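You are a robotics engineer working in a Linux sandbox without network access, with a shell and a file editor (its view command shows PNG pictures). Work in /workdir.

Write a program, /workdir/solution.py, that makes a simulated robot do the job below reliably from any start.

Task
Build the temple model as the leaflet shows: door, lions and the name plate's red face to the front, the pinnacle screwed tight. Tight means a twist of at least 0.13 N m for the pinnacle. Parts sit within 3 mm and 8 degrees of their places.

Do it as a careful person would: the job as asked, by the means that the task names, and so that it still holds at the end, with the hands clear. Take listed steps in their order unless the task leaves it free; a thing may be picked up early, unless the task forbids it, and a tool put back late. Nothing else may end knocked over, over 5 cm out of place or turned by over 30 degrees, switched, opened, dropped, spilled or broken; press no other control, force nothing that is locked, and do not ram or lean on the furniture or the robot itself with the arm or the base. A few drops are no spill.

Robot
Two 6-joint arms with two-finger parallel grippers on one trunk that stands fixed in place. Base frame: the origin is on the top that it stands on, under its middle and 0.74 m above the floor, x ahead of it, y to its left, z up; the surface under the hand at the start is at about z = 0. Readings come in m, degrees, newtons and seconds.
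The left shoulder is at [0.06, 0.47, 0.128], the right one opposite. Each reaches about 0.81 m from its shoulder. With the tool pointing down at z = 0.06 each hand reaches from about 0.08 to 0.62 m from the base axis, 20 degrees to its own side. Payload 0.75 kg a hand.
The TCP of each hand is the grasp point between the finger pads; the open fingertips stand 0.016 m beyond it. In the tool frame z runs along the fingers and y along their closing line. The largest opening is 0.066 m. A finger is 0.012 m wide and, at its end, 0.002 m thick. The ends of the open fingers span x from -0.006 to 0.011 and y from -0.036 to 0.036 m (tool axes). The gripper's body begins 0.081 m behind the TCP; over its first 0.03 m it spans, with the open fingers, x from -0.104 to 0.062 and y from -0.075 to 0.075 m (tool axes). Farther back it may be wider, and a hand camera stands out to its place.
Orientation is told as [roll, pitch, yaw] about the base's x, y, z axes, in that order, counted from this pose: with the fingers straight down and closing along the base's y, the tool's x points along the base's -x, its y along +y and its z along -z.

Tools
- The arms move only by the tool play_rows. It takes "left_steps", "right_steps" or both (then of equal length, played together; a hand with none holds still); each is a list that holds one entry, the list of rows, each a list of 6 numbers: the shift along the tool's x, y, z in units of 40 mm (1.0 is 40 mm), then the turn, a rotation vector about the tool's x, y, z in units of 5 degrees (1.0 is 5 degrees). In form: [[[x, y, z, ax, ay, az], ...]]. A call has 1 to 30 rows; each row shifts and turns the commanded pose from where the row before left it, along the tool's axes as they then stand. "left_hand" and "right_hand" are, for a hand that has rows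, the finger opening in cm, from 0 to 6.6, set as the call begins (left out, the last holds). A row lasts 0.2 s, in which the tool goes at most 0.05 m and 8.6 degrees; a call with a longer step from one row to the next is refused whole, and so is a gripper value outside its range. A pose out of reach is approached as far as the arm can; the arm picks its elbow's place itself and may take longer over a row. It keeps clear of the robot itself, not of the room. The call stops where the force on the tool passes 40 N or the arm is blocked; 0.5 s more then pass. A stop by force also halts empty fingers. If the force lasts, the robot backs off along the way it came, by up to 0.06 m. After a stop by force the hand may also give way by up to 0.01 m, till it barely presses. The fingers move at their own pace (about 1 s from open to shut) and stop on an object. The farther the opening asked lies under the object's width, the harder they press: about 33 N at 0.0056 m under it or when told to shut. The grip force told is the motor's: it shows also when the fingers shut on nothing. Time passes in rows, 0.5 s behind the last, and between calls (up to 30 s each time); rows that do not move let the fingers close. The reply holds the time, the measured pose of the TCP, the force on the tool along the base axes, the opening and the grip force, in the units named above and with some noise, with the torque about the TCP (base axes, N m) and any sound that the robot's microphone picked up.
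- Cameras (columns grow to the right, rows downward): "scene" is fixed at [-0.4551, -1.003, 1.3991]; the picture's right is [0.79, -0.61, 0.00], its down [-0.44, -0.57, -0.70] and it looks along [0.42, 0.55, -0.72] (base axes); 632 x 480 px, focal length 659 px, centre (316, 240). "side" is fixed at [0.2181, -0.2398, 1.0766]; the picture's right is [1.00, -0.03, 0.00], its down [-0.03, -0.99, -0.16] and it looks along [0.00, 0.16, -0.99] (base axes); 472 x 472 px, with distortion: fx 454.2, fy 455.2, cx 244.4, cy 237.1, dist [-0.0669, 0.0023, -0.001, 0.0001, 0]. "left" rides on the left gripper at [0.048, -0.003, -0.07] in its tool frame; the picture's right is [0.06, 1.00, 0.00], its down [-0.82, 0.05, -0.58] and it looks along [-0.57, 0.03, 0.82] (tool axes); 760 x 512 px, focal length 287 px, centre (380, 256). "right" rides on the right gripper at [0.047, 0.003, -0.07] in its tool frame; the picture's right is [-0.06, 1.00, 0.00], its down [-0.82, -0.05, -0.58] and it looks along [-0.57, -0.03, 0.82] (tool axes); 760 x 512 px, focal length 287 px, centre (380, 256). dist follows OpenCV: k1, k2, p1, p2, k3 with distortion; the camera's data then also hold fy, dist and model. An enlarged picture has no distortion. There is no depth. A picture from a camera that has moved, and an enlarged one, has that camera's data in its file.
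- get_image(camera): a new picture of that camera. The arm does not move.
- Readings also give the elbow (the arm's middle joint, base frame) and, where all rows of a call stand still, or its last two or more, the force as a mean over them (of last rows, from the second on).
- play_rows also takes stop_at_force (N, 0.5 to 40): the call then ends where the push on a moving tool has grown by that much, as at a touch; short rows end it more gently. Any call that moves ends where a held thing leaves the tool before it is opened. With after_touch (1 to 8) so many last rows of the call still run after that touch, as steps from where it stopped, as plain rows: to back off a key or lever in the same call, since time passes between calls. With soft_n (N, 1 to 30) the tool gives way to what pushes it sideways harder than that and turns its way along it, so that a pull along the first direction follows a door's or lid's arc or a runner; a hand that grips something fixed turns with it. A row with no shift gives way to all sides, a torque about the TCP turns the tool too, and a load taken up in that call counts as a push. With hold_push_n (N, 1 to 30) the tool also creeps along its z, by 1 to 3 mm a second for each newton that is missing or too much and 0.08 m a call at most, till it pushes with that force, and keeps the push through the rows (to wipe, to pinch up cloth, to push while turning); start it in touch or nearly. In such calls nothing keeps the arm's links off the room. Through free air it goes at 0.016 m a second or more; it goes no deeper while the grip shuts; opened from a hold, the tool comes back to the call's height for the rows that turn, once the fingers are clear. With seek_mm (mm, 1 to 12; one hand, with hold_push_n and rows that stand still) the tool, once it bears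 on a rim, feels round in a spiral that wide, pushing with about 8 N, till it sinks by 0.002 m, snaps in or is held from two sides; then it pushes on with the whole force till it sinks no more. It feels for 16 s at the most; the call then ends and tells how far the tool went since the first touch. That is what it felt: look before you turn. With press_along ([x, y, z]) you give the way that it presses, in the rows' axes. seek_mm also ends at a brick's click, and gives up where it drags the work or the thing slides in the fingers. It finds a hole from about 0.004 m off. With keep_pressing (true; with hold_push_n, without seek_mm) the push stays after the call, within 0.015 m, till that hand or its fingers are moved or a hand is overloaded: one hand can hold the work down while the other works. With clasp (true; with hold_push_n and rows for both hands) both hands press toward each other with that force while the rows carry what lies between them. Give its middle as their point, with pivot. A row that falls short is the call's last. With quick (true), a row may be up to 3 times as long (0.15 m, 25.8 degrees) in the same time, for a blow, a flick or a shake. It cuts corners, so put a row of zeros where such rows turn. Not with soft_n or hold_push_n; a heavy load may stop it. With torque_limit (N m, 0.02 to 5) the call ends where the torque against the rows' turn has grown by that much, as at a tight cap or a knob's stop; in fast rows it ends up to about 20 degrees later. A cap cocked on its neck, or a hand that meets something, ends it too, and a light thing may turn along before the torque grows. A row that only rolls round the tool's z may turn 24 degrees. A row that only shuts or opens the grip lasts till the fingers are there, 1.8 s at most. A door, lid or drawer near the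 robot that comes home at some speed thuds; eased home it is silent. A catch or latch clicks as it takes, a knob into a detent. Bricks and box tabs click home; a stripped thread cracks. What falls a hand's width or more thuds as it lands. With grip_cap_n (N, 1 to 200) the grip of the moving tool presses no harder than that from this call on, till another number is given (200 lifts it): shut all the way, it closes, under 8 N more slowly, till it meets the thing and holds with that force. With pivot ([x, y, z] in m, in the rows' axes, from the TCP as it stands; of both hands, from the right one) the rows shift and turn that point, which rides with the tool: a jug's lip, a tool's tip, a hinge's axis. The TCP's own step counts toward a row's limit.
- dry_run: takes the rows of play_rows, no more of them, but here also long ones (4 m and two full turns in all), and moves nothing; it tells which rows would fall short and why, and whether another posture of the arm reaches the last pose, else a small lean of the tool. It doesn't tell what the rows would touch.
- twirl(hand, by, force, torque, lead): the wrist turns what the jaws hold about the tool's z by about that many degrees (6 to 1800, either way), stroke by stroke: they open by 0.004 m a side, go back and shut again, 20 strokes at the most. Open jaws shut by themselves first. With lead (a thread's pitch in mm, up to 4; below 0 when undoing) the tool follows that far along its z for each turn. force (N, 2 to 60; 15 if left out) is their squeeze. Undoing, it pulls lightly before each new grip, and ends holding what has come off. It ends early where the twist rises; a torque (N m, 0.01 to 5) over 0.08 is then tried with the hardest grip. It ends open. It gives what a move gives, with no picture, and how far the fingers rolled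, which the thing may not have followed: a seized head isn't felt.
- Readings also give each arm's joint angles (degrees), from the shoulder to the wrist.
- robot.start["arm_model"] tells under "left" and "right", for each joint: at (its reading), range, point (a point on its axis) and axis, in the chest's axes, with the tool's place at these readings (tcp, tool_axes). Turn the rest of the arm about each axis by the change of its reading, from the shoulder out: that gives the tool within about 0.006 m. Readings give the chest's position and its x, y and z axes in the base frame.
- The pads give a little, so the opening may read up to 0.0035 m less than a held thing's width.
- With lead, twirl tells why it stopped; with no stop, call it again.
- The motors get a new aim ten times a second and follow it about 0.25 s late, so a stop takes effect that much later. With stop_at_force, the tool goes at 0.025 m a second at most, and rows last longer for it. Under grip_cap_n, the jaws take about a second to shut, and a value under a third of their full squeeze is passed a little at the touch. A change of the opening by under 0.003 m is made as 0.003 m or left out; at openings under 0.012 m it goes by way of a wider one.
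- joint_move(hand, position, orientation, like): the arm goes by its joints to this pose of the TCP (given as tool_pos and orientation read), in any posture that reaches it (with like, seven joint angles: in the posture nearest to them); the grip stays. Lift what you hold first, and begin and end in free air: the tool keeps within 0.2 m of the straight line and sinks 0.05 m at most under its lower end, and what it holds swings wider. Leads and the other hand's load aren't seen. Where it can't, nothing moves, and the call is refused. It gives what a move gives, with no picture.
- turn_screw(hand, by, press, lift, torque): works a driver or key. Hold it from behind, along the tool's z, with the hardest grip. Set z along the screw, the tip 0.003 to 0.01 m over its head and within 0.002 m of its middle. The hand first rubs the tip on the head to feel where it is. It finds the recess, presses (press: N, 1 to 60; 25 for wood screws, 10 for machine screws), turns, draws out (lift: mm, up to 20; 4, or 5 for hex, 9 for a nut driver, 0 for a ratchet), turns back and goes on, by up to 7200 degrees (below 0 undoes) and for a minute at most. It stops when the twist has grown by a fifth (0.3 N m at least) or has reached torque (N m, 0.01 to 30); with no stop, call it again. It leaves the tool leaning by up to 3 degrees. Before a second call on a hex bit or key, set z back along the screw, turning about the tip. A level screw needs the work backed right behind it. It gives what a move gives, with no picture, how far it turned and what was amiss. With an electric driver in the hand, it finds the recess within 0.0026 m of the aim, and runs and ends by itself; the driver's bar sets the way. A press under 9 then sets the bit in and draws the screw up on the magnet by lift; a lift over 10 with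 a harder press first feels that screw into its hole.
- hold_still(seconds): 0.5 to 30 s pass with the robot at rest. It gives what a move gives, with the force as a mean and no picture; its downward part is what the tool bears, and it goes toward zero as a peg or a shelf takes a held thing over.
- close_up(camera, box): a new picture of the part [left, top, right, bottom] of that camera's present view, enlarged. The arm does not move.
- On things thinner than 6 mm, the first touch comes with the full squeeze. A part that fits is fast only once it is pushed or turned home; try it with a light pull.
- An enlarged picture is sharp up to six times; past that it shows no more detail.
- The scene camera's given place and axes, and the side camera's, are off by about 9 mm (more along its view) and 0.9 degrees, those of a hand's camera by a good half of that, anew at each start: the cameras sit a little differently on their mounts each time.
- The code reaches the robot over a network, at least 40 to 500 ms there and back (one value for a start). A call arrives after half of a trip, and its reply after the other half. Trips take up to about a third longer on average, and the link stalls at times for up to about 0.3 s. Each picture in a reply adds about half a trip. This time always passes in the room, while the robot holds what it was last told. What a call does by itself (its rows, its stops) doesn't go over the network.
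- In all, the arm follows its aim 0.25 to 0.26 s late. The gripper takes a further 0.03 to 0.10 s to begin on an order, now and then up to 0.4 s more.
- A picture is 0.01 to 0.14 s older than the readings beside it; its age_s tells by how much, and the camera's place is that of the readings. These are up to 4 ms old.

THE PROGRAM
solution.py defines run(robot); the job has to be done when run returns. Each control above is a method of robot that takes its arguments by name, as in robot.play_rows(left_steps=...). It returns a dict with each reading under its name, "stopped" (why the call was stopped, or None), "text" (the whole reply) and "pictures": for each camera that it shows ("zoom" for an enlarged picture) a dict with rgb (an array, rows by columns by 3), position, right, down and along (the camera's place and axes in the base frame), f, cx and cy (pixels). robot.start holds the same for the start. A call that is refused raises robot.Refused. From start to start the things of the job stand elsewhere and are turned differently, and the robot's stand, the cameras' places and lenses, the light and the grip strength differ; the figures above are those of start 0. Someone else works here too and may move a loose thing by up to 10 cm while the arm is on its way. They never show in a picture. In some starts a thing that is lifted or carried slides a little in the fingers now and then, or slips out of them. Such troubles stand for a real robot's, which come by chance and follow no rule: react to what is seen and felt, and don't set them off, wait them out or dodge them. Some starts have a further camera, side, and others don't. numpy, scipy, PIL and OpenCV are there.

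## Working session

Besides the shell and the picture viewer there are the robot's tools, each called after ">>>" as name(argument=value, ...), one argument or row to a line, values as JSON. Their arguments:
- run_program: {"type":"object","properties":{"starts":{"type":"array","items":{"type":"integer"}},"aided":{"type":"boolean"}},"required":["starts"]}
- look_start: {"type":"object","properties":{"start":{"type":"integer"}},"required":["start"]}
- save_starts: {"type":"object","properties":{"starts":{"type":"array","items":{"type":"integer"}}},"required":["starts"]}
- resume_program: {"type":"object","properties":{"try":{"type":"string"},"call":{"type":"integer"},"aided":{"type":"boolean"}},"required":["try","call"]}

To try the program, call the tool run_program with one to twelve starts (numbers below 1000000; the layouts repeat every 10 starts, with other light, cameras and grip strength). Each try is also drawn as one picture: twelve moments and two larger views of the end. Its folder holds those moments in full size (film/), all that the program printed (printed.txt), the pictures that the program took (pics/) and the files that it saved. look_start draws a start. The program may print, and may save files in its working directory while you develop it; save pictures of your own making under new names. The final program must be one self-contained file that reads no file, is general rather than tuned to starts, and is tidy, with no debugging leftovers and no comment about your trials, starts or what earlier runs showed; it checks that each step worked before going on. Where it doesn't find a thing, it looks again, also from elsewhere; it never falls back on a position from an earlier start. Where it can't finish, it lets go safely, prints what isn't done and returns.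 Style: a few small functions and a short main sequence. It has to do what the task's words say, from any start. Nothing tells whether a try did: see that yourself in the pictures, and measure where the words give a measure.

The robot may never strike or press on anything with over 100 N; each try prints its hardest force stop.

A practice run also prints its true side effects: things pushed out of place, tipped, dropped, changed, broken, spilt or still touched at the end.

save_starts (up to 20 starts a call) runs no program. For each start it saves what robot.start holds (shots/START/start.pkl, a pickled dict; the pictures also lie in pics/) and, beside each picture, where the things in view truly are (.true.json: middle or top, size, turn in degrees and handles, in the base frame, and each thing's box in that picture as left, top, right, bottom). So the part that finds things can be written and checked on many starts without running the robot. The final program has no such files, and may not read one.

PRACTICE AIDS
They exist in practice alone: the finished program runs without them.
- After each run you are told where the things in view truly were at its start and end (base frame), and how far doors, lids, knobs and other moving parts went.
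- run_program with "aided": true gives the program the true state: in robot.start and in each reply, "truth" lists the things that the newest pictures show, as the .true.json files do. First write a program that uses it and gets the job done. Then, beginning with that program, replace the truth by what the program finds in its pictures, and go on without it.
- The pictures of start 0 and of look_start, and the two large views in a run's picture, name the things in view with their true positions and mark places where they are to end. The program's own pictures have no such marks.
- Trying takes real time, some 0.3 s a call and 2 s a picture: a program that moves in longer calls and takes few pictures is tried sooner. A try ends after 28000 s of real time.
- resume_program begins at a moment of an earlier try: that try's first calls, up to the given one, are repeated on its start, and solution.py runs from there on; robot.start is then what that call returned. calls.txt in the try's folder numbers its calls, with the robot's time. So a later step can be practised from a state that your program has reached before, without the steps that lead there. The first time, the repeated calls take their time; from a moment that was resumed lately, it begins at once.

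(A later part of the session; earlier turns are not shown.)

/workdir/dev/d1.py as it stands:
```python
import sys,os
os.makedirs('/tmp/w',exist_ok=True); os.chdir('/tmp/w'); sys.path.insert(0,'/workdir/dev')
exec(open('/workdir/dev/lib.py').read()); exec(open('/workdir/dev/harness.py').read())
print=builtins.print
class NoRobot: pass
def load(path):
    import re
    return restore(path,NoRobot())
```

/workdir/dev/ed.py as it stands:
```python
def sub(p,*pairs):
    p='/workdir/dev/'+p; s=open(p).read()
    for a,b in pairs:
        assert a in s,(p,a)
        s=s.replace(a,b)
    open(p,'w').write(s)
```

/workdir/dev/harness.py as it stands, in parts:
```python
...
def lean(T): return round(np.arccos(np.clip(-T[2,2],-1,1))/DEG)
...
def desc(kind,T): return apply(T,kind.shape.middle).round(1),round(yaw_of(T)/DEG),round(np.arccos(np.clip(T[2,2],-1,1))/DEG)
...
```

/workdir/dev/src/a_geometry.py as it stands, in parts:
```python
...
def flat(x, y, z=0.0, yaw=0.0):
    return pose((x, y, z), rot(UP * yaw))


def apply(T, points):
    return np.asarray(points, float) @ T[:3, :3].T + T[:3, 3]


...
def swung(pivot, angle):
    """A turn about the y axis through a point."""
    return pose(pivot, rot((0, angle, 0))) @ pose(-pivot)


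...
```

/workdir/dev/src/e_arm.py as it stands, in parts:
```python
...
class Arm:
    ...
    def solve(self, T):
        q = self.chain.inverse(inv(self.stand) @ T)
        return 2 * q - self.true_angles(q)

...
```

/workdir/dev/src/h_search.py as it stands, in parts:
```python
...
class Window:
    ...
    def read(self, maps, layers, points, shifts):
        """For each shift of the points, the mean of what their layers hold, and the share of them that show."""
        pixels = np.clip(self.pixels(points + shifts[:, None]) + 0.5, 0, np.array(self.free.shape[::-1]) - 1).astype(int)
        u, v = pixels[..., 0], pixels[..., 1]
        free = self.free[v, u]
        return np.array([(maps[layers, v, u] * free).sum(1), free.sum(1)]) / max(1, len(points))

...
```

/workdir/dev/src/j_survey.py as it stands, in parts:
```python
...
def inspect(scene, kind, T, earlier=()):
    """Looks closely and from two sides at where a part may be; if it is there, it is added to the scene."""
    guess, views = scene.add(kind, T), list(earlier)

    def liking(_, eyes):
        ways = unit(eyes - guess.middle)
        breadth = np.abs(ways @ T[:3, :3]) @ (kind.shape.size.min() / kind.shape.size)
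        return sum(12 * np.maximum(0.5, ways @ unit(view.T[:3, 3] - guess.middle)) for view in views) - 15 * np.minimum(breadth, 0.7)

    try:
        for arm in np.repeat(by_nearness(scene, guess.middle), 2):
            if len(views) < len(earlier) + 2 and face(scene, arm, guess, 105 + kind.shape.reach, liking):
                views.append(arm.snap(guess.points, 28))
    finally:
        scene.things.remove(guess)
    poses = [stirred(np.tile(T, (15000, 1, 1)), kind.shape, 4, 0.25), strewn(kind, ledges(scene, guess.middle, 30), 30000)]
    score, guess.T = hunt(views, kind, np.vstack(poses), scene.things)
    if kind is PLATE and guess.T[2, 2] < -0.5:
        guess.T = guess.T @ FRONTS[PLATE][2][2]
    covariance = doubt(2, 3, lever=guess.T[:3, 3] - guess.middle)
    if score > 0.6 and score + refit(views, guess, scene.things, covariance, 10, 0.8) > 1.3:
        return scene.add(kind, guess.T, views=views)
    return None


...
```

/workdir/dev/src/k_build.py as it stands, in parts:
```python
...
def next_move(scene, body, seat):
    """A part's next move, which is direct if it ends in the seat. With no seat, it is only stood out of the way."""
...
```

View /workdir/dev/m.png

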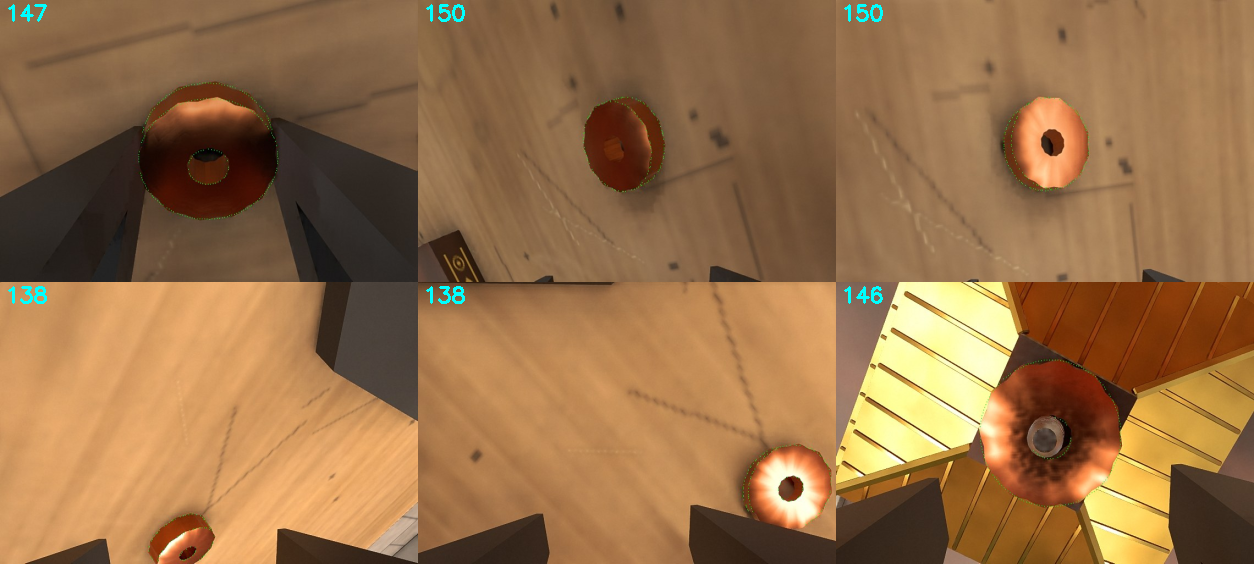

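```bash
cd /workdir/dev; export OMP_NUM_THREADS=1 OPENBLAS_NUM_THREADS=1
python - <<'E'
from ed import sub
sub('src/j_survey.py',
('''    if kind is PLATE and guess.T[2, 2] < -0.5:
        guess.T = guess.T @ FRONTS[PLATE][2][2]
''','''    if kind in (PLATE, RING) and guess.T[2, 2] < -0.5:
        guess.T = guess.T @ swung(kind.shape.middle, np.pi)
'''))
E
cat > t3.py <<'E'
exec(open('/workdir/dev/d1.py').read())
def tell(S,b,seat):
    t=time.time()
    try:
        m=next_move(S,b,seat); r=(m.arm.hand,'pads',apply(m.grasp,PADS).round(),'w',m.width,'lean',lean(b.T@m.grasp),(m.arm.solve(b.T@m.grasp)/DEG).round(),desc(b.kind,m.goal),m.direct)
    except Trouble as e: r=e
    print(b.kind.name,desc(b.kind,b.T),r,round(time.time()-t,1))
if __name__=='__main__':
  S=load('/workdir/runs/030_start82/ck_446.pkl'); b=next(b for b in S.things if b.kind is RING); b.T=flat(92,-258); tell(S,b,STEPS[-2][1])
  for x,y in ((60,-280),(60,-310),(120,-330),(180,-400),(190,-470),(170,-470),(30,-200),(30,-100),(60,-600)): b.T=flat(x,y); tell(S,b,STEPS[-2][1])
  S=load('/workdir/runs/030_start87/ck_238.pkl'); b=next(b for b in S.things if b.kind is GROUND); tell(S,b,None); tell(S,b,STEPS[6][1])
E
python t3.py
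```

```text
lotus ring (array([  92., -258.,    4.]), 0, 0) ('right', 'pads', array([0., 0., 6.]), 'w', 25, 'lean', 0, array([ 82.,  -9., 146.,  -2.,  43.,  82.]), (array([ 362.3, -150.5,  221.6]), 0, 0), True) 0.5
lotus ring (array([  60., -280.,    4.]), 0, 0) ('right', 'pads', array([0., 0., 6.]), 'w', 25, 'lean', 0, array([ 90., -14., 151.,  -2.,  43.,  91.]), (array([ 362.3, -150.5,  221.6]), 0, 0), True) 0.1
lotus ring (array([  60., -310.,    4.]), 0, 0) ('right', 'pads', array([0., 0., 7.]), 'w', 25, 'lean', 10, array([ 91., -12., 149.,  -2.,  52.,   1.]), (array([ 362.3, -150.5,  221.6]), 30, 0), True) 0.1
lotus ring (array([ 120., -330.,    4.]), 0, 0) ('right', 'pads', array([0., 0., 7.]), 'w', 25, 'lean', 10, array([ 66., -13., 150.,  -1.,  52.,   6.]), (array([ 362.3, -150.5,  221.6]), 60, 0), True) 0.1
lotus ring (array([ 180., -400.,    4.]), 0, 0) ('right', 'pads', array([0., 0., 8.]), 'w', 25, 'lean', 17, array([ 31., -10., 149.,  -2.,  58.,   1.]), (array([ 362.3, -150.5,  221.6]), 150, 0), True) 0.3
lotus ring (array([ 190., -470.,    4.]), 0, 0) ('right', 'pads', array([0., 0., 9.]), 'w', 25, 'lean', 35, array([  1.,   4., 141.,  -2.,  70.,   1.]), (array([ 362.3, -150.5,  221.6]), 150, 0), True) 0.2
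lotus ring (array([ 170., -470.,    4.]), 0, 0) the lotus ring can't be taken where it is 1.0
lotus ring (array([  30., -200.,    4.]), 0, 0) ('right', 'pads', array([0., 0., 6.]), 'w', 25, 'lean', 0, array([ 97.,   0., 135.,  -2.,  44.,  97.]), (array([ 362.3, -150.5,  221.6]), 0, 0), True) 0.1
lotus ring (array([  30., -100.,    4.]), 0, 0) ('right', 'pads', array([0., 0., 8.]), 'w', 25, 'lean', 17, array([ 90.,   8., 126.,  13.,  31., 139.]), (array([ 362.3, -150.5,  221.6]), -120, 0), True) 0.9
lotus ring (array([  60., -600.,    4.]), 0, 0) ('right', 'pads', array([0., 0., 9.]), 'w', 25, 'lean', 35, array([-89.,   4., 141.,  -1.,  70.,   0.]), (array([ 362.3, -150.5,  221.6]), -120, 0), True) 0.2
ground storey (array([653.7, 169. ,  41. ]), 165, 0) ('left', 'pads', array([ 0.,  0., 52.]), 'w', 17.9, 'lean', 35, array([-30.,  45.,  60.,  14.,  43., 158.]), (array([412.9, 118. ,  47.3]), 30, 18), False) 0.8
ground storey (array([653.7, 169. ,  41. ]), 165, 0) ('left', 'pads', array([ 0.,  0., 52.]), 'w', 17.9, 'lean', 25, array([-29.,  53.,  40.,   8.,  63., 164.]), (array([155.,  35.,  41.]), 0, 0), False) 0.2
```

```bash
cd /workdir/dev; cat > t5.py <<'E'
import json,cv2,numpy as np
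ims=[]
for s in (0,7):
    d=json.load(open(f'/workdir/shots/{s}/pics/000_scene.json')); im=cv2.imread(f'/workdir/shots/{s}/pics/000_scene.png')
    im=cv2.resize(im,None,fx=2,fy=2)
    for x,c in ((.70,(255,0,0)),(.75,(0,255,0)),(.80,(0,0,255)),(.85,(255,255,255))):
        for y in np.arange(-0.7,0.7,0.02):
            p=np.array([x,y,0])-d['position']; z=p@d['along']; u=p@d['right']/z*d['f']+d['cx']; v=p@d['down']/z*d['f']+d['cy']
            cv2.circle(im,(int(2*u),int(2*v)),2,c,-1)
    ims.append(im[:560,:640])
cv2.imwrite('m.png',np.hstack(ims))
E
python t5.py; grep -n "WALL\|UNSEEN\|FLOOR =" src/*.py | cut -c1-170
```

```text
src/f_scene.py:7:WALL = 740
src/f_scene.py:8:UNSEEN = Shape([box((30, 700), 700, (0, 100)), Solid(LEAFLET.shape.points * (1, 1.7, 1) + (600, 0, 0))])
src/f_scene.py:61:        self.unseen = [Body(UNSEEN, flat(0, y)) for y in (-350, 350)]
src/f_scene.py:134:        least = min(least, min(corners[:, 2].min() if floor else np.inf, WALL - corners[:, 0].max(), gaps.min(initial=np.inf)) - berth)
src/j_survey.py:5:FLOOR = np.mgrid[30:700:5, -650:651:5, 0:1].reshape(3, -1).T.astype(float)
```

View /workdir/dev/m.png

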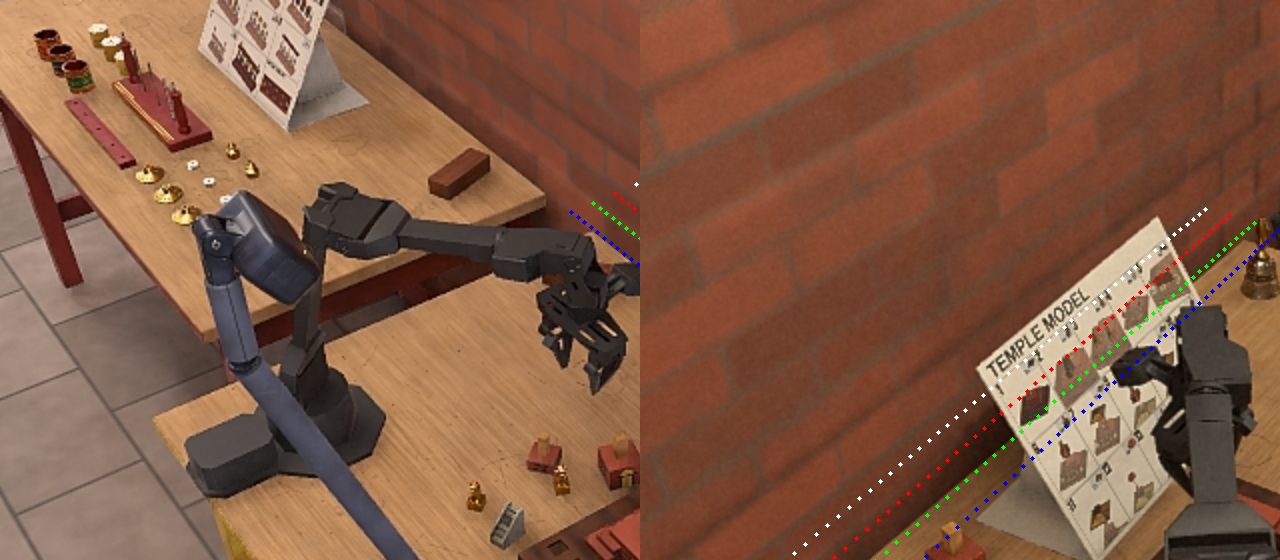

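```bash
cd /workdir/dev; ls; wc -l src/*.py; cat build.py; cat src/m_main.py
```

```text
__pycache__
_e.py
a1.py
a2.py
a3.py
build.py
c1.py
cal.pkl
cal_20.pkl
cal_21.pkl
cal_22.pkl
cal_23.pkl
cal_25.pkl
cal_26.pkl
cal_27.pkl
cal_28.pkl
cal_29.pkl
cases.py
col.pkl
d1.py
drop_test.py
drops.py
e1.py
e2.py
ed.py
err.pkl
err2.pkl
f1.py
fake.py
h1.py
h2.py
h3.py
harness.py
kin.py
lg.sh
lib.py
log.txt
m.png
m2.png
m3.py
m_scene.png
main_dev.py
measure.py
measure2.py
mont.py
o1.txt
o2.txt
old
p1.py
p2.py
params.json
pics.py
pl1.py
plate_test.py
plot.py
pmodels.py
res.py
s1.py
s2.py
s3.py
s4.py
s5.py
s6.py
show.py
src
st1.py
sum5.py
summ.py
survey.py
t1.py
t2.py
t3.py
t4.py
t5.py
w2.py
why.py
   185 src/a_geometry.py
   158 src/b_models.py
   174 src/c_vision.py
    79 src/d_kin.py
   196 src/e_arm.py
   135 src/f_scene.py
   208 src/g_plan.py
   139 src/h_search.py
   121 src/h_stray.py
    81 src/i_work.py
   275 src/j_survey.py
   389 src/k_build.py
   100 src/l_screw.py
    25 src/m_main.py
  2265 total
import glob
open('/workdir/solution.py','w').write('"""Builds the temple model: finds the parts with the hand cameras, sets them in and screws the pinnacle tight."""\n'+''.join(open(f).read() for f in sorted(glob.glob('/workdir/dev/src/*.py'))))


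# ---------------------------------------------------------------- the job

def clear_hands(scene):
    """Stands down whatever is still held and takes both hands away."""
    for arm in scene.arms:
        try:
            empty_hand(scene, arm)
            park(scene, arm)
        except (Trouble, arm.robot.Refused) as trouble:
            print(trouble)


def run(robot):
    scene = Scene([Arm(robot, hand) for hand in ('left', 'right')])
    try:
        survey(scene)
        assemble(scene)
        screw_tight(scene)
        print('The temple is built.')
    except (Trouble, robot.Refused) as trouble:
        left = ['putting in the ' + kind.name for kind, _ in steps_left(scene)] + ['screwing the pinnacle tight']
        print('Stopped: %s. Not done: %s.' % (trouble, ', '.join(left)))
    clear_hands(scene)
```

```bash
cd /workdir/dev; cat src/k_build.py; cat src/l_screw.py
```

```text
# ---------------------------------------------------------------- taking and setting down

ROUGH = inv(np.diag([1.3, 1.3, 1.5, 2 * DEG, 2 * DEG, 2.5 * DEG]))
FINE = inv(np.diag([0.4, 0.4, 2.5, 1.3 * DEG, 1.3 * DEG, 1 * DEG]))
ENTERED, LIGHT = 3.5, 5
SEATED = doubt((0.7, 0.7, 0.4), (0.3, 0.3, 2))


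def held_pose(arm):
    return arm.tool() @ arm.load.T


def holding(arm, T):
    """The tool's pose that brings the held part to this pose."""
    return T @ inv(arm.load.T)


def look_at_load(arm, covariance):
    """Measures how the part sits in the fingers, where it may have slid and swung. Of a thin part, only an edge shows."""
    points = apply(held_pose(arm), arm.load.shape.points)
    view = arm.snap(np.vstack([points, points - 12 * UP]), 12)
    tool, shape = arm.tool(view.q), arm.load.shape
    view.blind, seen = view.blind[:1], Body(shape, tool @ arm.load.T)
    if arm.width < 5:
        match = refit([view], seen, [], doubt((0.1, 1, 0.1), (1.5, 0.1, 1.5), tool[:3, :3]), 5, 0.55)
    else:
        swings = [tool @ swung(PADS, angle * DEG) @ arm.load.T for angle in range(-35, 36, 2)]
        slides = grid(15, 1)[:, [0, 2, 1]] @ tool[:3, :3].T - 10 * UP
        slid = Body(shape, search([view], shape, swings, slides, 1.2)[1])
        matches = refit([view], seen, [], covariance, 5, 0.55), refit([view], slid, [], in_fingers(arm, 1, 2), 3, 0.55) - 0.04
        match, seen = max(matches), (seen, slid)[np.argmax(matches)]
    if match > 0.4:
        arm.load.T = inv(tool) @ seen.T


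def check_hold(arm):
    """Looks at the held part, which has to be taken anew if the pads are far from where they took it."""
    look_at_load(arm, in_fingers(arm, 1, 2))
    slip = gap(arm.load.T @ inv(arm.load.taken) @ pose(PADS), pose(PADS))
    if norm(slip[:3]) > 7 or norm(slip[3:]) > 12 * DEG or abs(arm.width - arm.load.width) > 1.2:
        raise Trouble('the %s has slid in the fingers' % arm.load.kind.name)


def in_fingers(arm, slide, swing):
    tool = arm.tool()
    return doubt((slide, 0.5, slide), (0.7, swing, 0.7), tool[:3, :3], held_pose(arm)[:3, 3] - apply(tool, PADS))


def take(scene, body, move):
    """Looks at a part from above its grasp and shuts the fingers on it; False if it wasn't as it was thought to be."""
    arm, grasp, width = move.arm, move.rock @ move.grasp, move.width
    go(scene, arm, arm.solve(backed(body.T @ grasp, standoff(body.kind) + 20)))
    if not sight(scene, arm, body, 10, 6):
        return False
    T = body.T @ grasp
    arm.follow(arm.line(backed(T, 8)), 14, **{arm.hand + '_hand': min(width + 14, OPEN) / 10})
    arm.settle(backed(T, 8), PADS, ROUGH / 1.5)
    if body.kind is PLATE and width > 5:
        arm.follow(arm.line(lifted(T, -5)), 5, free=False)
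        arm.relax()
    else:
        arm.follow(arm.line(T), 6)
        arm.settle(T, PADS, ROUGH)
    arm.grip(0)
    if abs(arm.width + 1.2 - width) > min(3.5, width / 2):
        withdraw(arm, body.kind, width + 14)
        return False
    T = inv(arm.tool()) @ body.T @ move.rock
    arm.load = Body(body.shape, flat(0, -apply(T @ move.grasp, PADS)[1]) @ T, body.kind)
    look_at_load(arm, doubt((1.5, 1.5, 0.15), (0.7, 0.7, 2)))
    arm.load.width, arm.load.taken = arm.width, arm.load.T
    return True


def pick_up(scene, body, move):
    if not take(scene, body, move):
        find_again(scene, body)
        return False
    scene.things.remove(body)
    move.arm.follow(move.arm.line(lifted(move.arm.tool(), 28)), 12)
    return True


@contextlib.contextmanager
def held_out(scene, arm, T):
    """Holds the plate out at a pose, where for a while it is one of the things that the other hand looks at."""
    go(scene, arm, arm.solve(holding(arm, T)))
    look_at_load(arm, in_fingers(arm, 1, 2))
    view = arm.snap(apply(held_pose(arm), PLATE.shape.points), 12)
    view.blind = view.blind[:1]
    body = scene.add(PLATE, held_pose(arm), doubt(3, 2), [view])
    try:
        yield body
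    finally:
        scene.things.remove(body)


def hand_over(scene, giver, goal):
    """Makes out the plate's front and top, and gives it to the other hand, which takes it by its faces."""
    with held_out(scene, giver, plan_hand_over(scene, giver, goal)[0]) as body:
        find_front(scene, body)
        giver.load.T = giver.load.taken = inv(giver.tool()) @ body.T
    T, move = plan_hand_over(scene, giver, goal)
    with held_out(scene, giver, T) as body:
        if not take(scene, body, move):
            raise Trouble('the other hand has missed the name plate')
    let_go(giver)
    return move


def withdraw(arm, kind, opening):
    arm.grip(opening)
    arm.follow(arm.line(backed(arm.tool(), standoff(kind))), 12)


def let_go(arm):
    """Opens the fingers and backs off; returns where the part was left."""
    arm.relax()
    kind, T, arm.load = arm.load.kind, held_pose(arm), None
    withdraw(arm, kind, arm.width + 11)
    return T


def set_down(scene, arm, goal):
    """Stands the held part on the table."""
    kind = arm.load.kind
    go(scene, arm, arm.solve(holding(arm, lifted(goal, 25))))
    look_at_load(arm, in_fingers(arm, 1, 2))
    arm.follow(arm.line(holding(arm, lifted(goal, -2))), 7, free=False)
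    T = let_go(arm)
    scene.add(kind, flat(*T[:2, 3], 0, yaw_of(T)) if T[2, 2] > 0.7 else T)


def enter(arm, rim, lead=(0, 0, 0)):
    """One try at getting the part's leading point into its place from just above; returns where it came to rest, from the rim.

    The shoulder alone takes it past the rim, so that the other joints' friction holds the aim."""
    q, point = arm.solve(holding(arm, rim)), apply(arm.load.T, lead)
    arc = arm.chain.jacobian(q, point)[:, 1]
    sink, hover = np.eye(6)[1] / -arc[2], arm.tool(q + np.eye(6)[1] * 5.5 / arc[2])
    aside = pose(-7 * rim[:3, 0]) @ hover if arm.load.kind is STAIR else hover
    arm.follow([*arm.line(aside), arm.solve(hover)], 10)
    arm.settle(hover, point, FINE @ (np.eye(6) - np.outer(arc / arc[2] * (1, 1, 0, 1, 1, 1), np.eye(6)[2])))

    def rest():
        return apply(held_pose(arm), lead) - apply(rim, lead)

    inside = arm.q + sink * (rest()[2] + 4)
    give = 0.008 * norm((rim[:3, 3] - arm.chain.shoulder)[:2])
    deeper = arm.solve(holding(arm, lifted(rim, -give))) - q
    arm.follow([inside, inside + 0.85 * deeper], 7, free=False)
    if -ENTERED < rest()[2] < -0.7 and arm.load.kind is not PLATE:
        arm.follow([inside + 2.2 * deeper], 7, free=False)
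    return rest()


def push_in(arm, goal):
    """Enters the part and pushes it home, stirring it if it catches; returns where it entered and whether it got there."""
    rest = enter(arm, lifted(goal, arm.load.kind.goes_in))
    if rest[2] < -ENTERED:
        for x, y in [(1.2 * (arm.load.kind is STAIR), 0), (0, 2), (0, -2), (2, 0), (-2, 0)]:
            arm.follow(arm.line(holding(arm, goal @ flat(x, y, -5))), 5, free=False)
            if gap(held_pose(arm), goal)[2] < 2.4:
                return rest, True
    return rest, False


def rub(arm, goal):
    """Takes the part toward a pose with so light a grip that it slides in the fingers wherever it bears on something."""
    arm.relax()
    arm.grip(0, LIGHT)
    arm.follow(arm.line(holding(arm, goal)), 4, free=False)
    arm.relax()


def right_plate(arm):
    """Lets go, and stands the plate up in its slot's play: the fingertips close in on its top edge without taking it."""
    T = lifted(arm.tool(), 9)
    arm.grip(12)
    arm.follow(arm.line(T), 6)
    arm.settle(T, PADS, 2 * ROUGH)
    arm.grip(4.8)


def slot_in(arm, goal):
    """Squares the plate on the base, dips one corner into the slot, draws that to the slot's end and levels the plate."""
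    stand = goal @ flat(-7, 0, SLOT_DEPTH)
    arm.follow(arm.line(holding(arm, lifted(stand, 12))), 10)
    rub(arm, lifted(stand, -1.5))
    arm.grip(0)
    arm.follow(arm.line(holding(arm, lifted(stand, 9))), 7)
    look_at_load(arm, None)
    side = np.copysign(1, inv(arm.load.T)[1, 3])

    def dipped(beyond, height):
        return goal @ pose((0, side * (40 + beyond), height), rot((-side * 6 * DEG, 0, 0))) @ flat(0, -40 * side)

    rest = enter(arm, dipped(-5, SLOT_DEPTH), (0, 40 * side, 0))
    if rest[2] > -4.2:
        return rest, False
    arm.follow(arm.line(holding(arm, dipped(1.5, 1.5))), 3, free=False)
    rub(arm, goal @ flat(0, 1.5 * side, -2.5))
    right_plate(arm)
    return rest, True


def insert(scene, arm, anchor, offset):
    """Feels for the part's place, each time where it is likeliest."""
    kind = arm.load.kind
    guesses = RANDOM.normal(size=(500, 3)) * RANDOM.choice((0.6, 1.4), (500, 1))
    axes = scene.base.T[:3, :1] if kind is PLATE else np.eye(3)[:, :2]
    guesses, odds, aim = guesses @ axes @ axes.T, np.ones(500), np.zeros(3)
    near = norm(guesses[:, None] - guesses, axis=2) < 0.7
    for _ in range(10):
        check_hold(arm)
        if kind.shape.size[0] < 60:
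            sight(scene, arm, anchor, 10 if anchor is scene.base else 3)
        rest, home = (slot_in if kind is PLATE else push_in)(arm, pose(aim) @ anchor.T @ offset)
        if home or kind is PINNACLE and (rest[2] < -ENTERED or abs(arm.width - arm.load.width) > 1.2):
            return
        odds *= 1 - 0.85 * (norm((guesses - aim - rest) @ axes, axis=1) < 0.7)
        aim = guesses[(near @ odds).argmax()]
        arm.follow(arm.line(holding(arm, lifted(anchor.T @ offset, kind.goes_in + 22))), 10)
    raise Trouble("the %s won't go into its place" % kind.name)


def seat_of(scene, seat):
    """The thing that a seat lies on, and the seat in that thing's frame."""
    below = [body for body in scene.things if body.placed and body.kind.top and body.kind.turns]
    if seat[2, 3] < TERRACE_TOP or not below:
        return scene.base, seat
    anchor = max(below, key=lambda body: body.T[2, 3])
    return anchor, inv(anchor.seat) @ seat


def next_move(scene, body, seat):
    """A part's next move, which is direct if it ends in the seat. With no seat, it is only stood out of the way."""
    kind, seated = body.kind, seat is not None and (body.upright or body.kind is PLATE)
    if seated:
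        goals = scene.base.T @ turns_of(seat, range(0, 360, 360 // (kind.turns or 12)))
    else:
        tilts = np.array([0, 18, -18] + [-40] * (kind is STAIR)) * DEG
        goals = table_poses(scene, body, [swung(np.sign([tilt, 0, 0]) * kind.shape.size / 2, tilt) for tilt in tilts])
    if body.lies_flat:
        move = plan_pinch(scene, body)
    else:
        move = plan_move(scene, body, goals, seated, []) or plan_move(scene, body, goals, seated, spare_grasps(scene, body))
    if move is None:
        raise Trouble("the %s can't be taken where it is" % kind.name)
    return move


def carry(scene, body, seat):
    """Moves a part to its seat, or else to where it can be taken better."""
    kind = body.kind
    if kind in FRONTS and (body.upright or kind is PLATE) and not body.lies_flat:
        find_front(scene, body)
    move = next_move(scene, body, seat)
    if move.direct and kind in TOWER and norm(gap(body.T, move.goal)[:2]) > 130:
        go(scene, move.arm, move.arm.solve(lifted(move.goal, kind.goes_in + 22) @ move.grasp))
        sight(scene, move.arm, seat_of(scene, seat)[0], 8)
    if not pick_up(scene, body, move):
        return
    if body.lies_flat:
        move = hand_over(scene, move.arm, scene.base.T @ seat)
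    if not move.direct:
        return set_down(scene, move.arm, move.goal)
    turn = round(yaw_of(inv(scene.base.T) @ move.goal) / DEG / 30) * 30
    arm, seat = move.arm, turns_of(seat, [turn])[0]
    anchor, offset = seat_of(scene, seat)
    go(scene, arm, arm.solve(holding(arm, lifted(anchor.T @ offset, kind.goes_in + 22))))
    insert(scene, arm, anchor, offset)
    let_go(arm)
    check_seat(scene, arm, scene.add(kind, anchor.T @ offset, SEATED), seat)


def is_at(body, goal, ray):
    """Whether a part is at its goal; along the ray it is known less well. The plate is judged by its top edge."""
    if body.kind is PLATE:
        across, along, up = apply(inv(goal) @ body.T, [(0, -40, 30), (0, 40, 30)]).T
        return abs(across.mean()) < 2 and abs(along.mean()) < 4 and 26 < up.mean() < 32.3 and np.ptp(up) < 4
    miss, tilt = body.middle - apply(goal, body.shape.middle), body.T[:3, 2] @ goal[:3, :2]
    miss = (miss - 0.5 * ray * (ray @ miss)) * (0.7, 0.7, 1 if miss[2] > 0 else 0.5)
    return norm(miss) < 2.4 and norm(tilt) < 3 * DEG


def check_seat(scene, arm, body, seat):
    """Looks whether the part sits in its place, and more closely if it doesn't seem to."""
    view, body.seat = arm.snap(body.points, 12), seat
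    seen = body.kind is not PLATE and measure(scene, view, body, 5, 0)
    if seen and is_at(seen, body.T, unit(seen.middle - view.T[:3, 3])):
        learn(scene, view, body, seen)
        return True
    sight(scene, arm, scene.base, 12, 3)
    goal, body = body.T, find_again(scene, body, view)
    if is_at(body, goal, 0 * UP):
        scene.move(body, goal, SEATED)
        body.seat = seat
    return body.placed


def review(scene):
    """Looks whether the parts that a falling one may have hit are still in their seats."""
    for body in sorted([body for body in scene.things if body.placed and body.kind is not STAIR], key=lambda body: -body.T[2, 3]):
        arm = by_nearness(scene, body.middle)[0]
        covered_up = body.kind in TOWER and any(other.placed and other.T[2, 3] > body.T[2, 3] for other in scene.things)
        if not covered_up and face(scene, arm, body, 105 + body.shape.reach):
            check_seat(scene, arm, body, body.seat)


def stand_down(scene, arm):
    """Leaves the held part on a free place, upright if it can."""
    body = Body(arm.load.shape, held_pose(arm), arm.load.kind)
    poses = np.array(table_poses(scene, body, body.kind.rests[:5]))
    moves = Moves(scene, body, [(inv(arm.load.taken), arm.load.width)], lifted(poses, 3))
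    moves.cost += 10 * (poses[:, None, 2, 2] < 0.9)
    moves.cost[scene.arms.index(scene.other(arm))] = np.inf
    best = moves.best()
    if best is None:
        raise Trouble('there is no room to leave the %s' % body.kind.name)
    set_down(scene, arm, poses[best[1]])


def on_rod(scene, kind, T, height):
    """Whether this is the pinnacle, on the rod or up to so high over it. Once it is on, it would lift the top storey along."""
    miss = gap(T, scene.base.T @ STEPS[-1][1])
    return kind is PINNACLE and T[2, 2] > 0.95 and norm(miss[:2]) < 5 and miss[2] < height


def empty_hand(scene, arm):
    """Notes a part that has left the fingers as lost, and stands down one that hasn't."""
    if arm.emptied or arm.load and on_rod(scene, arm.load.kind, held_pose(arm), 35):
        scene.lost.append((arm.load.kind, held_pose(arm)[:3, 3]))
        arm.load = None
    if arm.load:
        stand_down(scene, arm)
    elif arm.width < 25:
        arm.grip(33)


def recover(scene):
    """After a mishap: empties the hands, looks whether the base has moved, for what is lost, and at what it may have hit."""
    for arm in scene.arms:
        empty_hand(scene, arm)
    arm = by_nearness(scene, scene.base.middle)[0]
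    if face(scene, arm, scene.base, 210):
        sight(scene, arm, scene.base, 25, 9)
    falls = [near for _, near in scene.lost] + [body.middle for body in find_lost(scene)]
    if any(norm((near - scene.base.middle)[:2]) < 170 for near in falls):
        review(scene)


def steps_left(scene):
    filled = [body.seat[:3, 3] for body in scene.things if body.placed]
    return [(kind, seat) for kind, seat in STEPS if all(norm(seat[:3, 3] - place) > 1 for place in filled)]


def advance(scene):
    """One move toward the first step that isn't done; other loose parts that lie on the base are taken off first."""
    kind, seat = steps_left(scene)[0]
    loose = [body for body in scene.things if body.kind.grips and not body.placed]
    part = min((body for body in loose if body.kind is kind), key=lambda body: norm(body.middle - apply(scene.base.T, seat[:3, 3])))
    strays = [body for body in loose if body is not part and body.kind is not PLATE
              and (np.abs(apply(inv(scene.base.T), body.middle)[:2]) < BASE.shape.size[:2] / 2).all()]
    if on_rod(scene, kind, part.T, 4):
        scene.move(part, scene.base.T @ seat, SEATED)
        part.seat = seat
    elif strays:
        carry(scene, strays[0], None)
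    else:
        carry(scene, part, seat)


def assemble(scene):
    """Fills the seats in the leaflet's order, taking stock after each mishap, till a step has had too many tries."""
    tries, upset = collections.Counter(), False
    while steps_left(scene):
        step = len(STEPS) - len(steps_left(scene))
        tries[step] += 1
        if tries[step] > 16:
            raise Trouble("the %s can't be got into its place" % steps_left(scene)[0][0].name)
        try:
            (recover if upset else advance)(scene)
            upset = False
        except Trouble as trouble:
            print(trouble)
            upset = True


# ---------------------------------------------------------------- screwing the pinnacle on

TIGHT = 0.21
PINCH = np.array([0.0, 0, 11])
CENTRED = inv(np.diag([0.8, 0.8, 1.2, 1.5 * DEG, 1.5 * DEG, 4 * DEG]))


class Stroke:
    """Tool poses that turn about the pinnacle's upright axis; near the end of the arm's reach the tool leans."""

    def __init__(self, scene, point):
        self.point = point
        arms = sorted(scene.arms, key=lambda arm: norm(point - arm.chain.shoulder))
        for (self.lean, self.half), self.arm in itertools.product([(0, 72), (4, 60), (8, 60), (13, 48), (20, 48), (30, 36)], arms):
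            if self.arm.chain.strain(self.path(-self.half, self.half)).max() < 1.5:
                return
        raise Trouble('the pinnacle is out of reach')

    def at(self, angle, lean=None):
        x, y, _ = self.point - self.arm.chain.shoulder
        R = rot(UP * (np.arctan2(y, x) - angle * DEG)) @ DOWN @ rot([0, -(lean or self.lean) * DEG, 0])
        return pose(self.point - R @ PINCH, R)

    def path(self, first, last, press=0):
        angles = np.linspace(first, last, int(abs(last - first) / 8) + 2)[1:]
        return self.arm.solve(np.array([lifted(self.at(angle), -press) for angle in angles]))


def wind(stroke, twists):
    """Grips and turns step by step, noting the twist; returns the angle reached and whether the pinnacle is tight."""
    arm, angle = stroke.arm, -stroke.half
    arm.settle(stroke.at(angle), PINCH, CENTRED)
    arm.grip(0)
    while angle < stroke.half and 19.5 < arm.width < 23.2:
        step = np.clip(24 - 100 * max(0, twists[-1]), 6, 24)
        if not arm.follow(stroke.path(angle, angle + step, 1), free=False, torque_limit=0.4):
            raise Trouble('the turning was stopped')
        angle += step
        twists.append(arm.twist)
        if min(twists[-2:]) - np.clip(np.median(twists), 0, 0.06) > TIGHT:
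            return angle, True
    if angle < stroke.half:
        raise Trouble("the fingers don't hold the pinnacle")
    return angle, False


def unwind(scene, stroke, angle):
    """Turns the storeys back through their play till the top roof stands square."""
    arm, roof = stroke.arm, next(body for body in scene.things if body.kind is SMALL_ROOF)
    for wanted in (3, 3, 0):
        seen = measure(scene, arm.snap(roof.points, 8), roof, 4, 21)
        skew = gap(seen.T, scene.base.T @ roof.seat)[5] / DEG - wanted if seen else 0
        if abs(skew) > 1:
            arm.follow(stroke.path(angle, angle + skew), free=False)
            angle += skew


def screw(scene, pinnacle):
    """Turns the pinnacle stroke by stroke till it is tight."""
    stroke = Stroke(scene, apply(pinnacle.T, UP * (8 - THREAD)))
    arm, twists = stroke.arm, [0]
    arm.grip(46)
    go(scene, arm, arm.solve(backed(stroke.at(0, max(17, stroke.lean)), 60)))
    if not sight(scene, arm, pinnacle, 5):
        raise Trouble('the pinnacle is not where it was put')
    stroke.point[:2] = pinnacle.T[:2, 3]
    try:
        for T in (stroke.at(0, max(17, stroke.lean)), stroke.at(0)):
            arm.follow(arm.line(T), 10)
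        angle = 0
        for _ in range(30):
            arm.follow(stroke.path(angle, -stroke.half))
            angle, tight = wind(stroke, twists)
            if tight:
                return unwind(scene, stroke, angle)
            arm.grip(36)
        raise Trouble("the pinnacle turns but doesn't get tight")
    finally:
        arm.grip(46)
        for T in (stroke.at(0), stroke.at(0, max(17, stroke.lean))):
            arm.follow(arm.line(T), 10)
        withdraw(arm, PINNACLE, 46)


def screw_tight(scene):
    """Screws the pinnacle on and looks whether it has come down onto the ring."""
    pinnacle = next(body for body in scene.things if body.kind is PINNACLE)
    for _ in range(3):
        try:
            screw(scene, pinnacle)
            break
        except Trouble as trouble:
            print(trouble)
    else:
        raise Trouble('the pinnacle is not tight')
    scene.move(pinnacle, lifted(pinnacle.T, -THREAD), SEATED)
    if not check_seat(scene, min(scene.arms, key=lambda arm: norm(arm.tool()[:3, 3] - pinnacle.middle)), pinnacle, pinnacle.seat):
        raise Trouble("the pinnacle is tight but doesn't sit on the ring")
```

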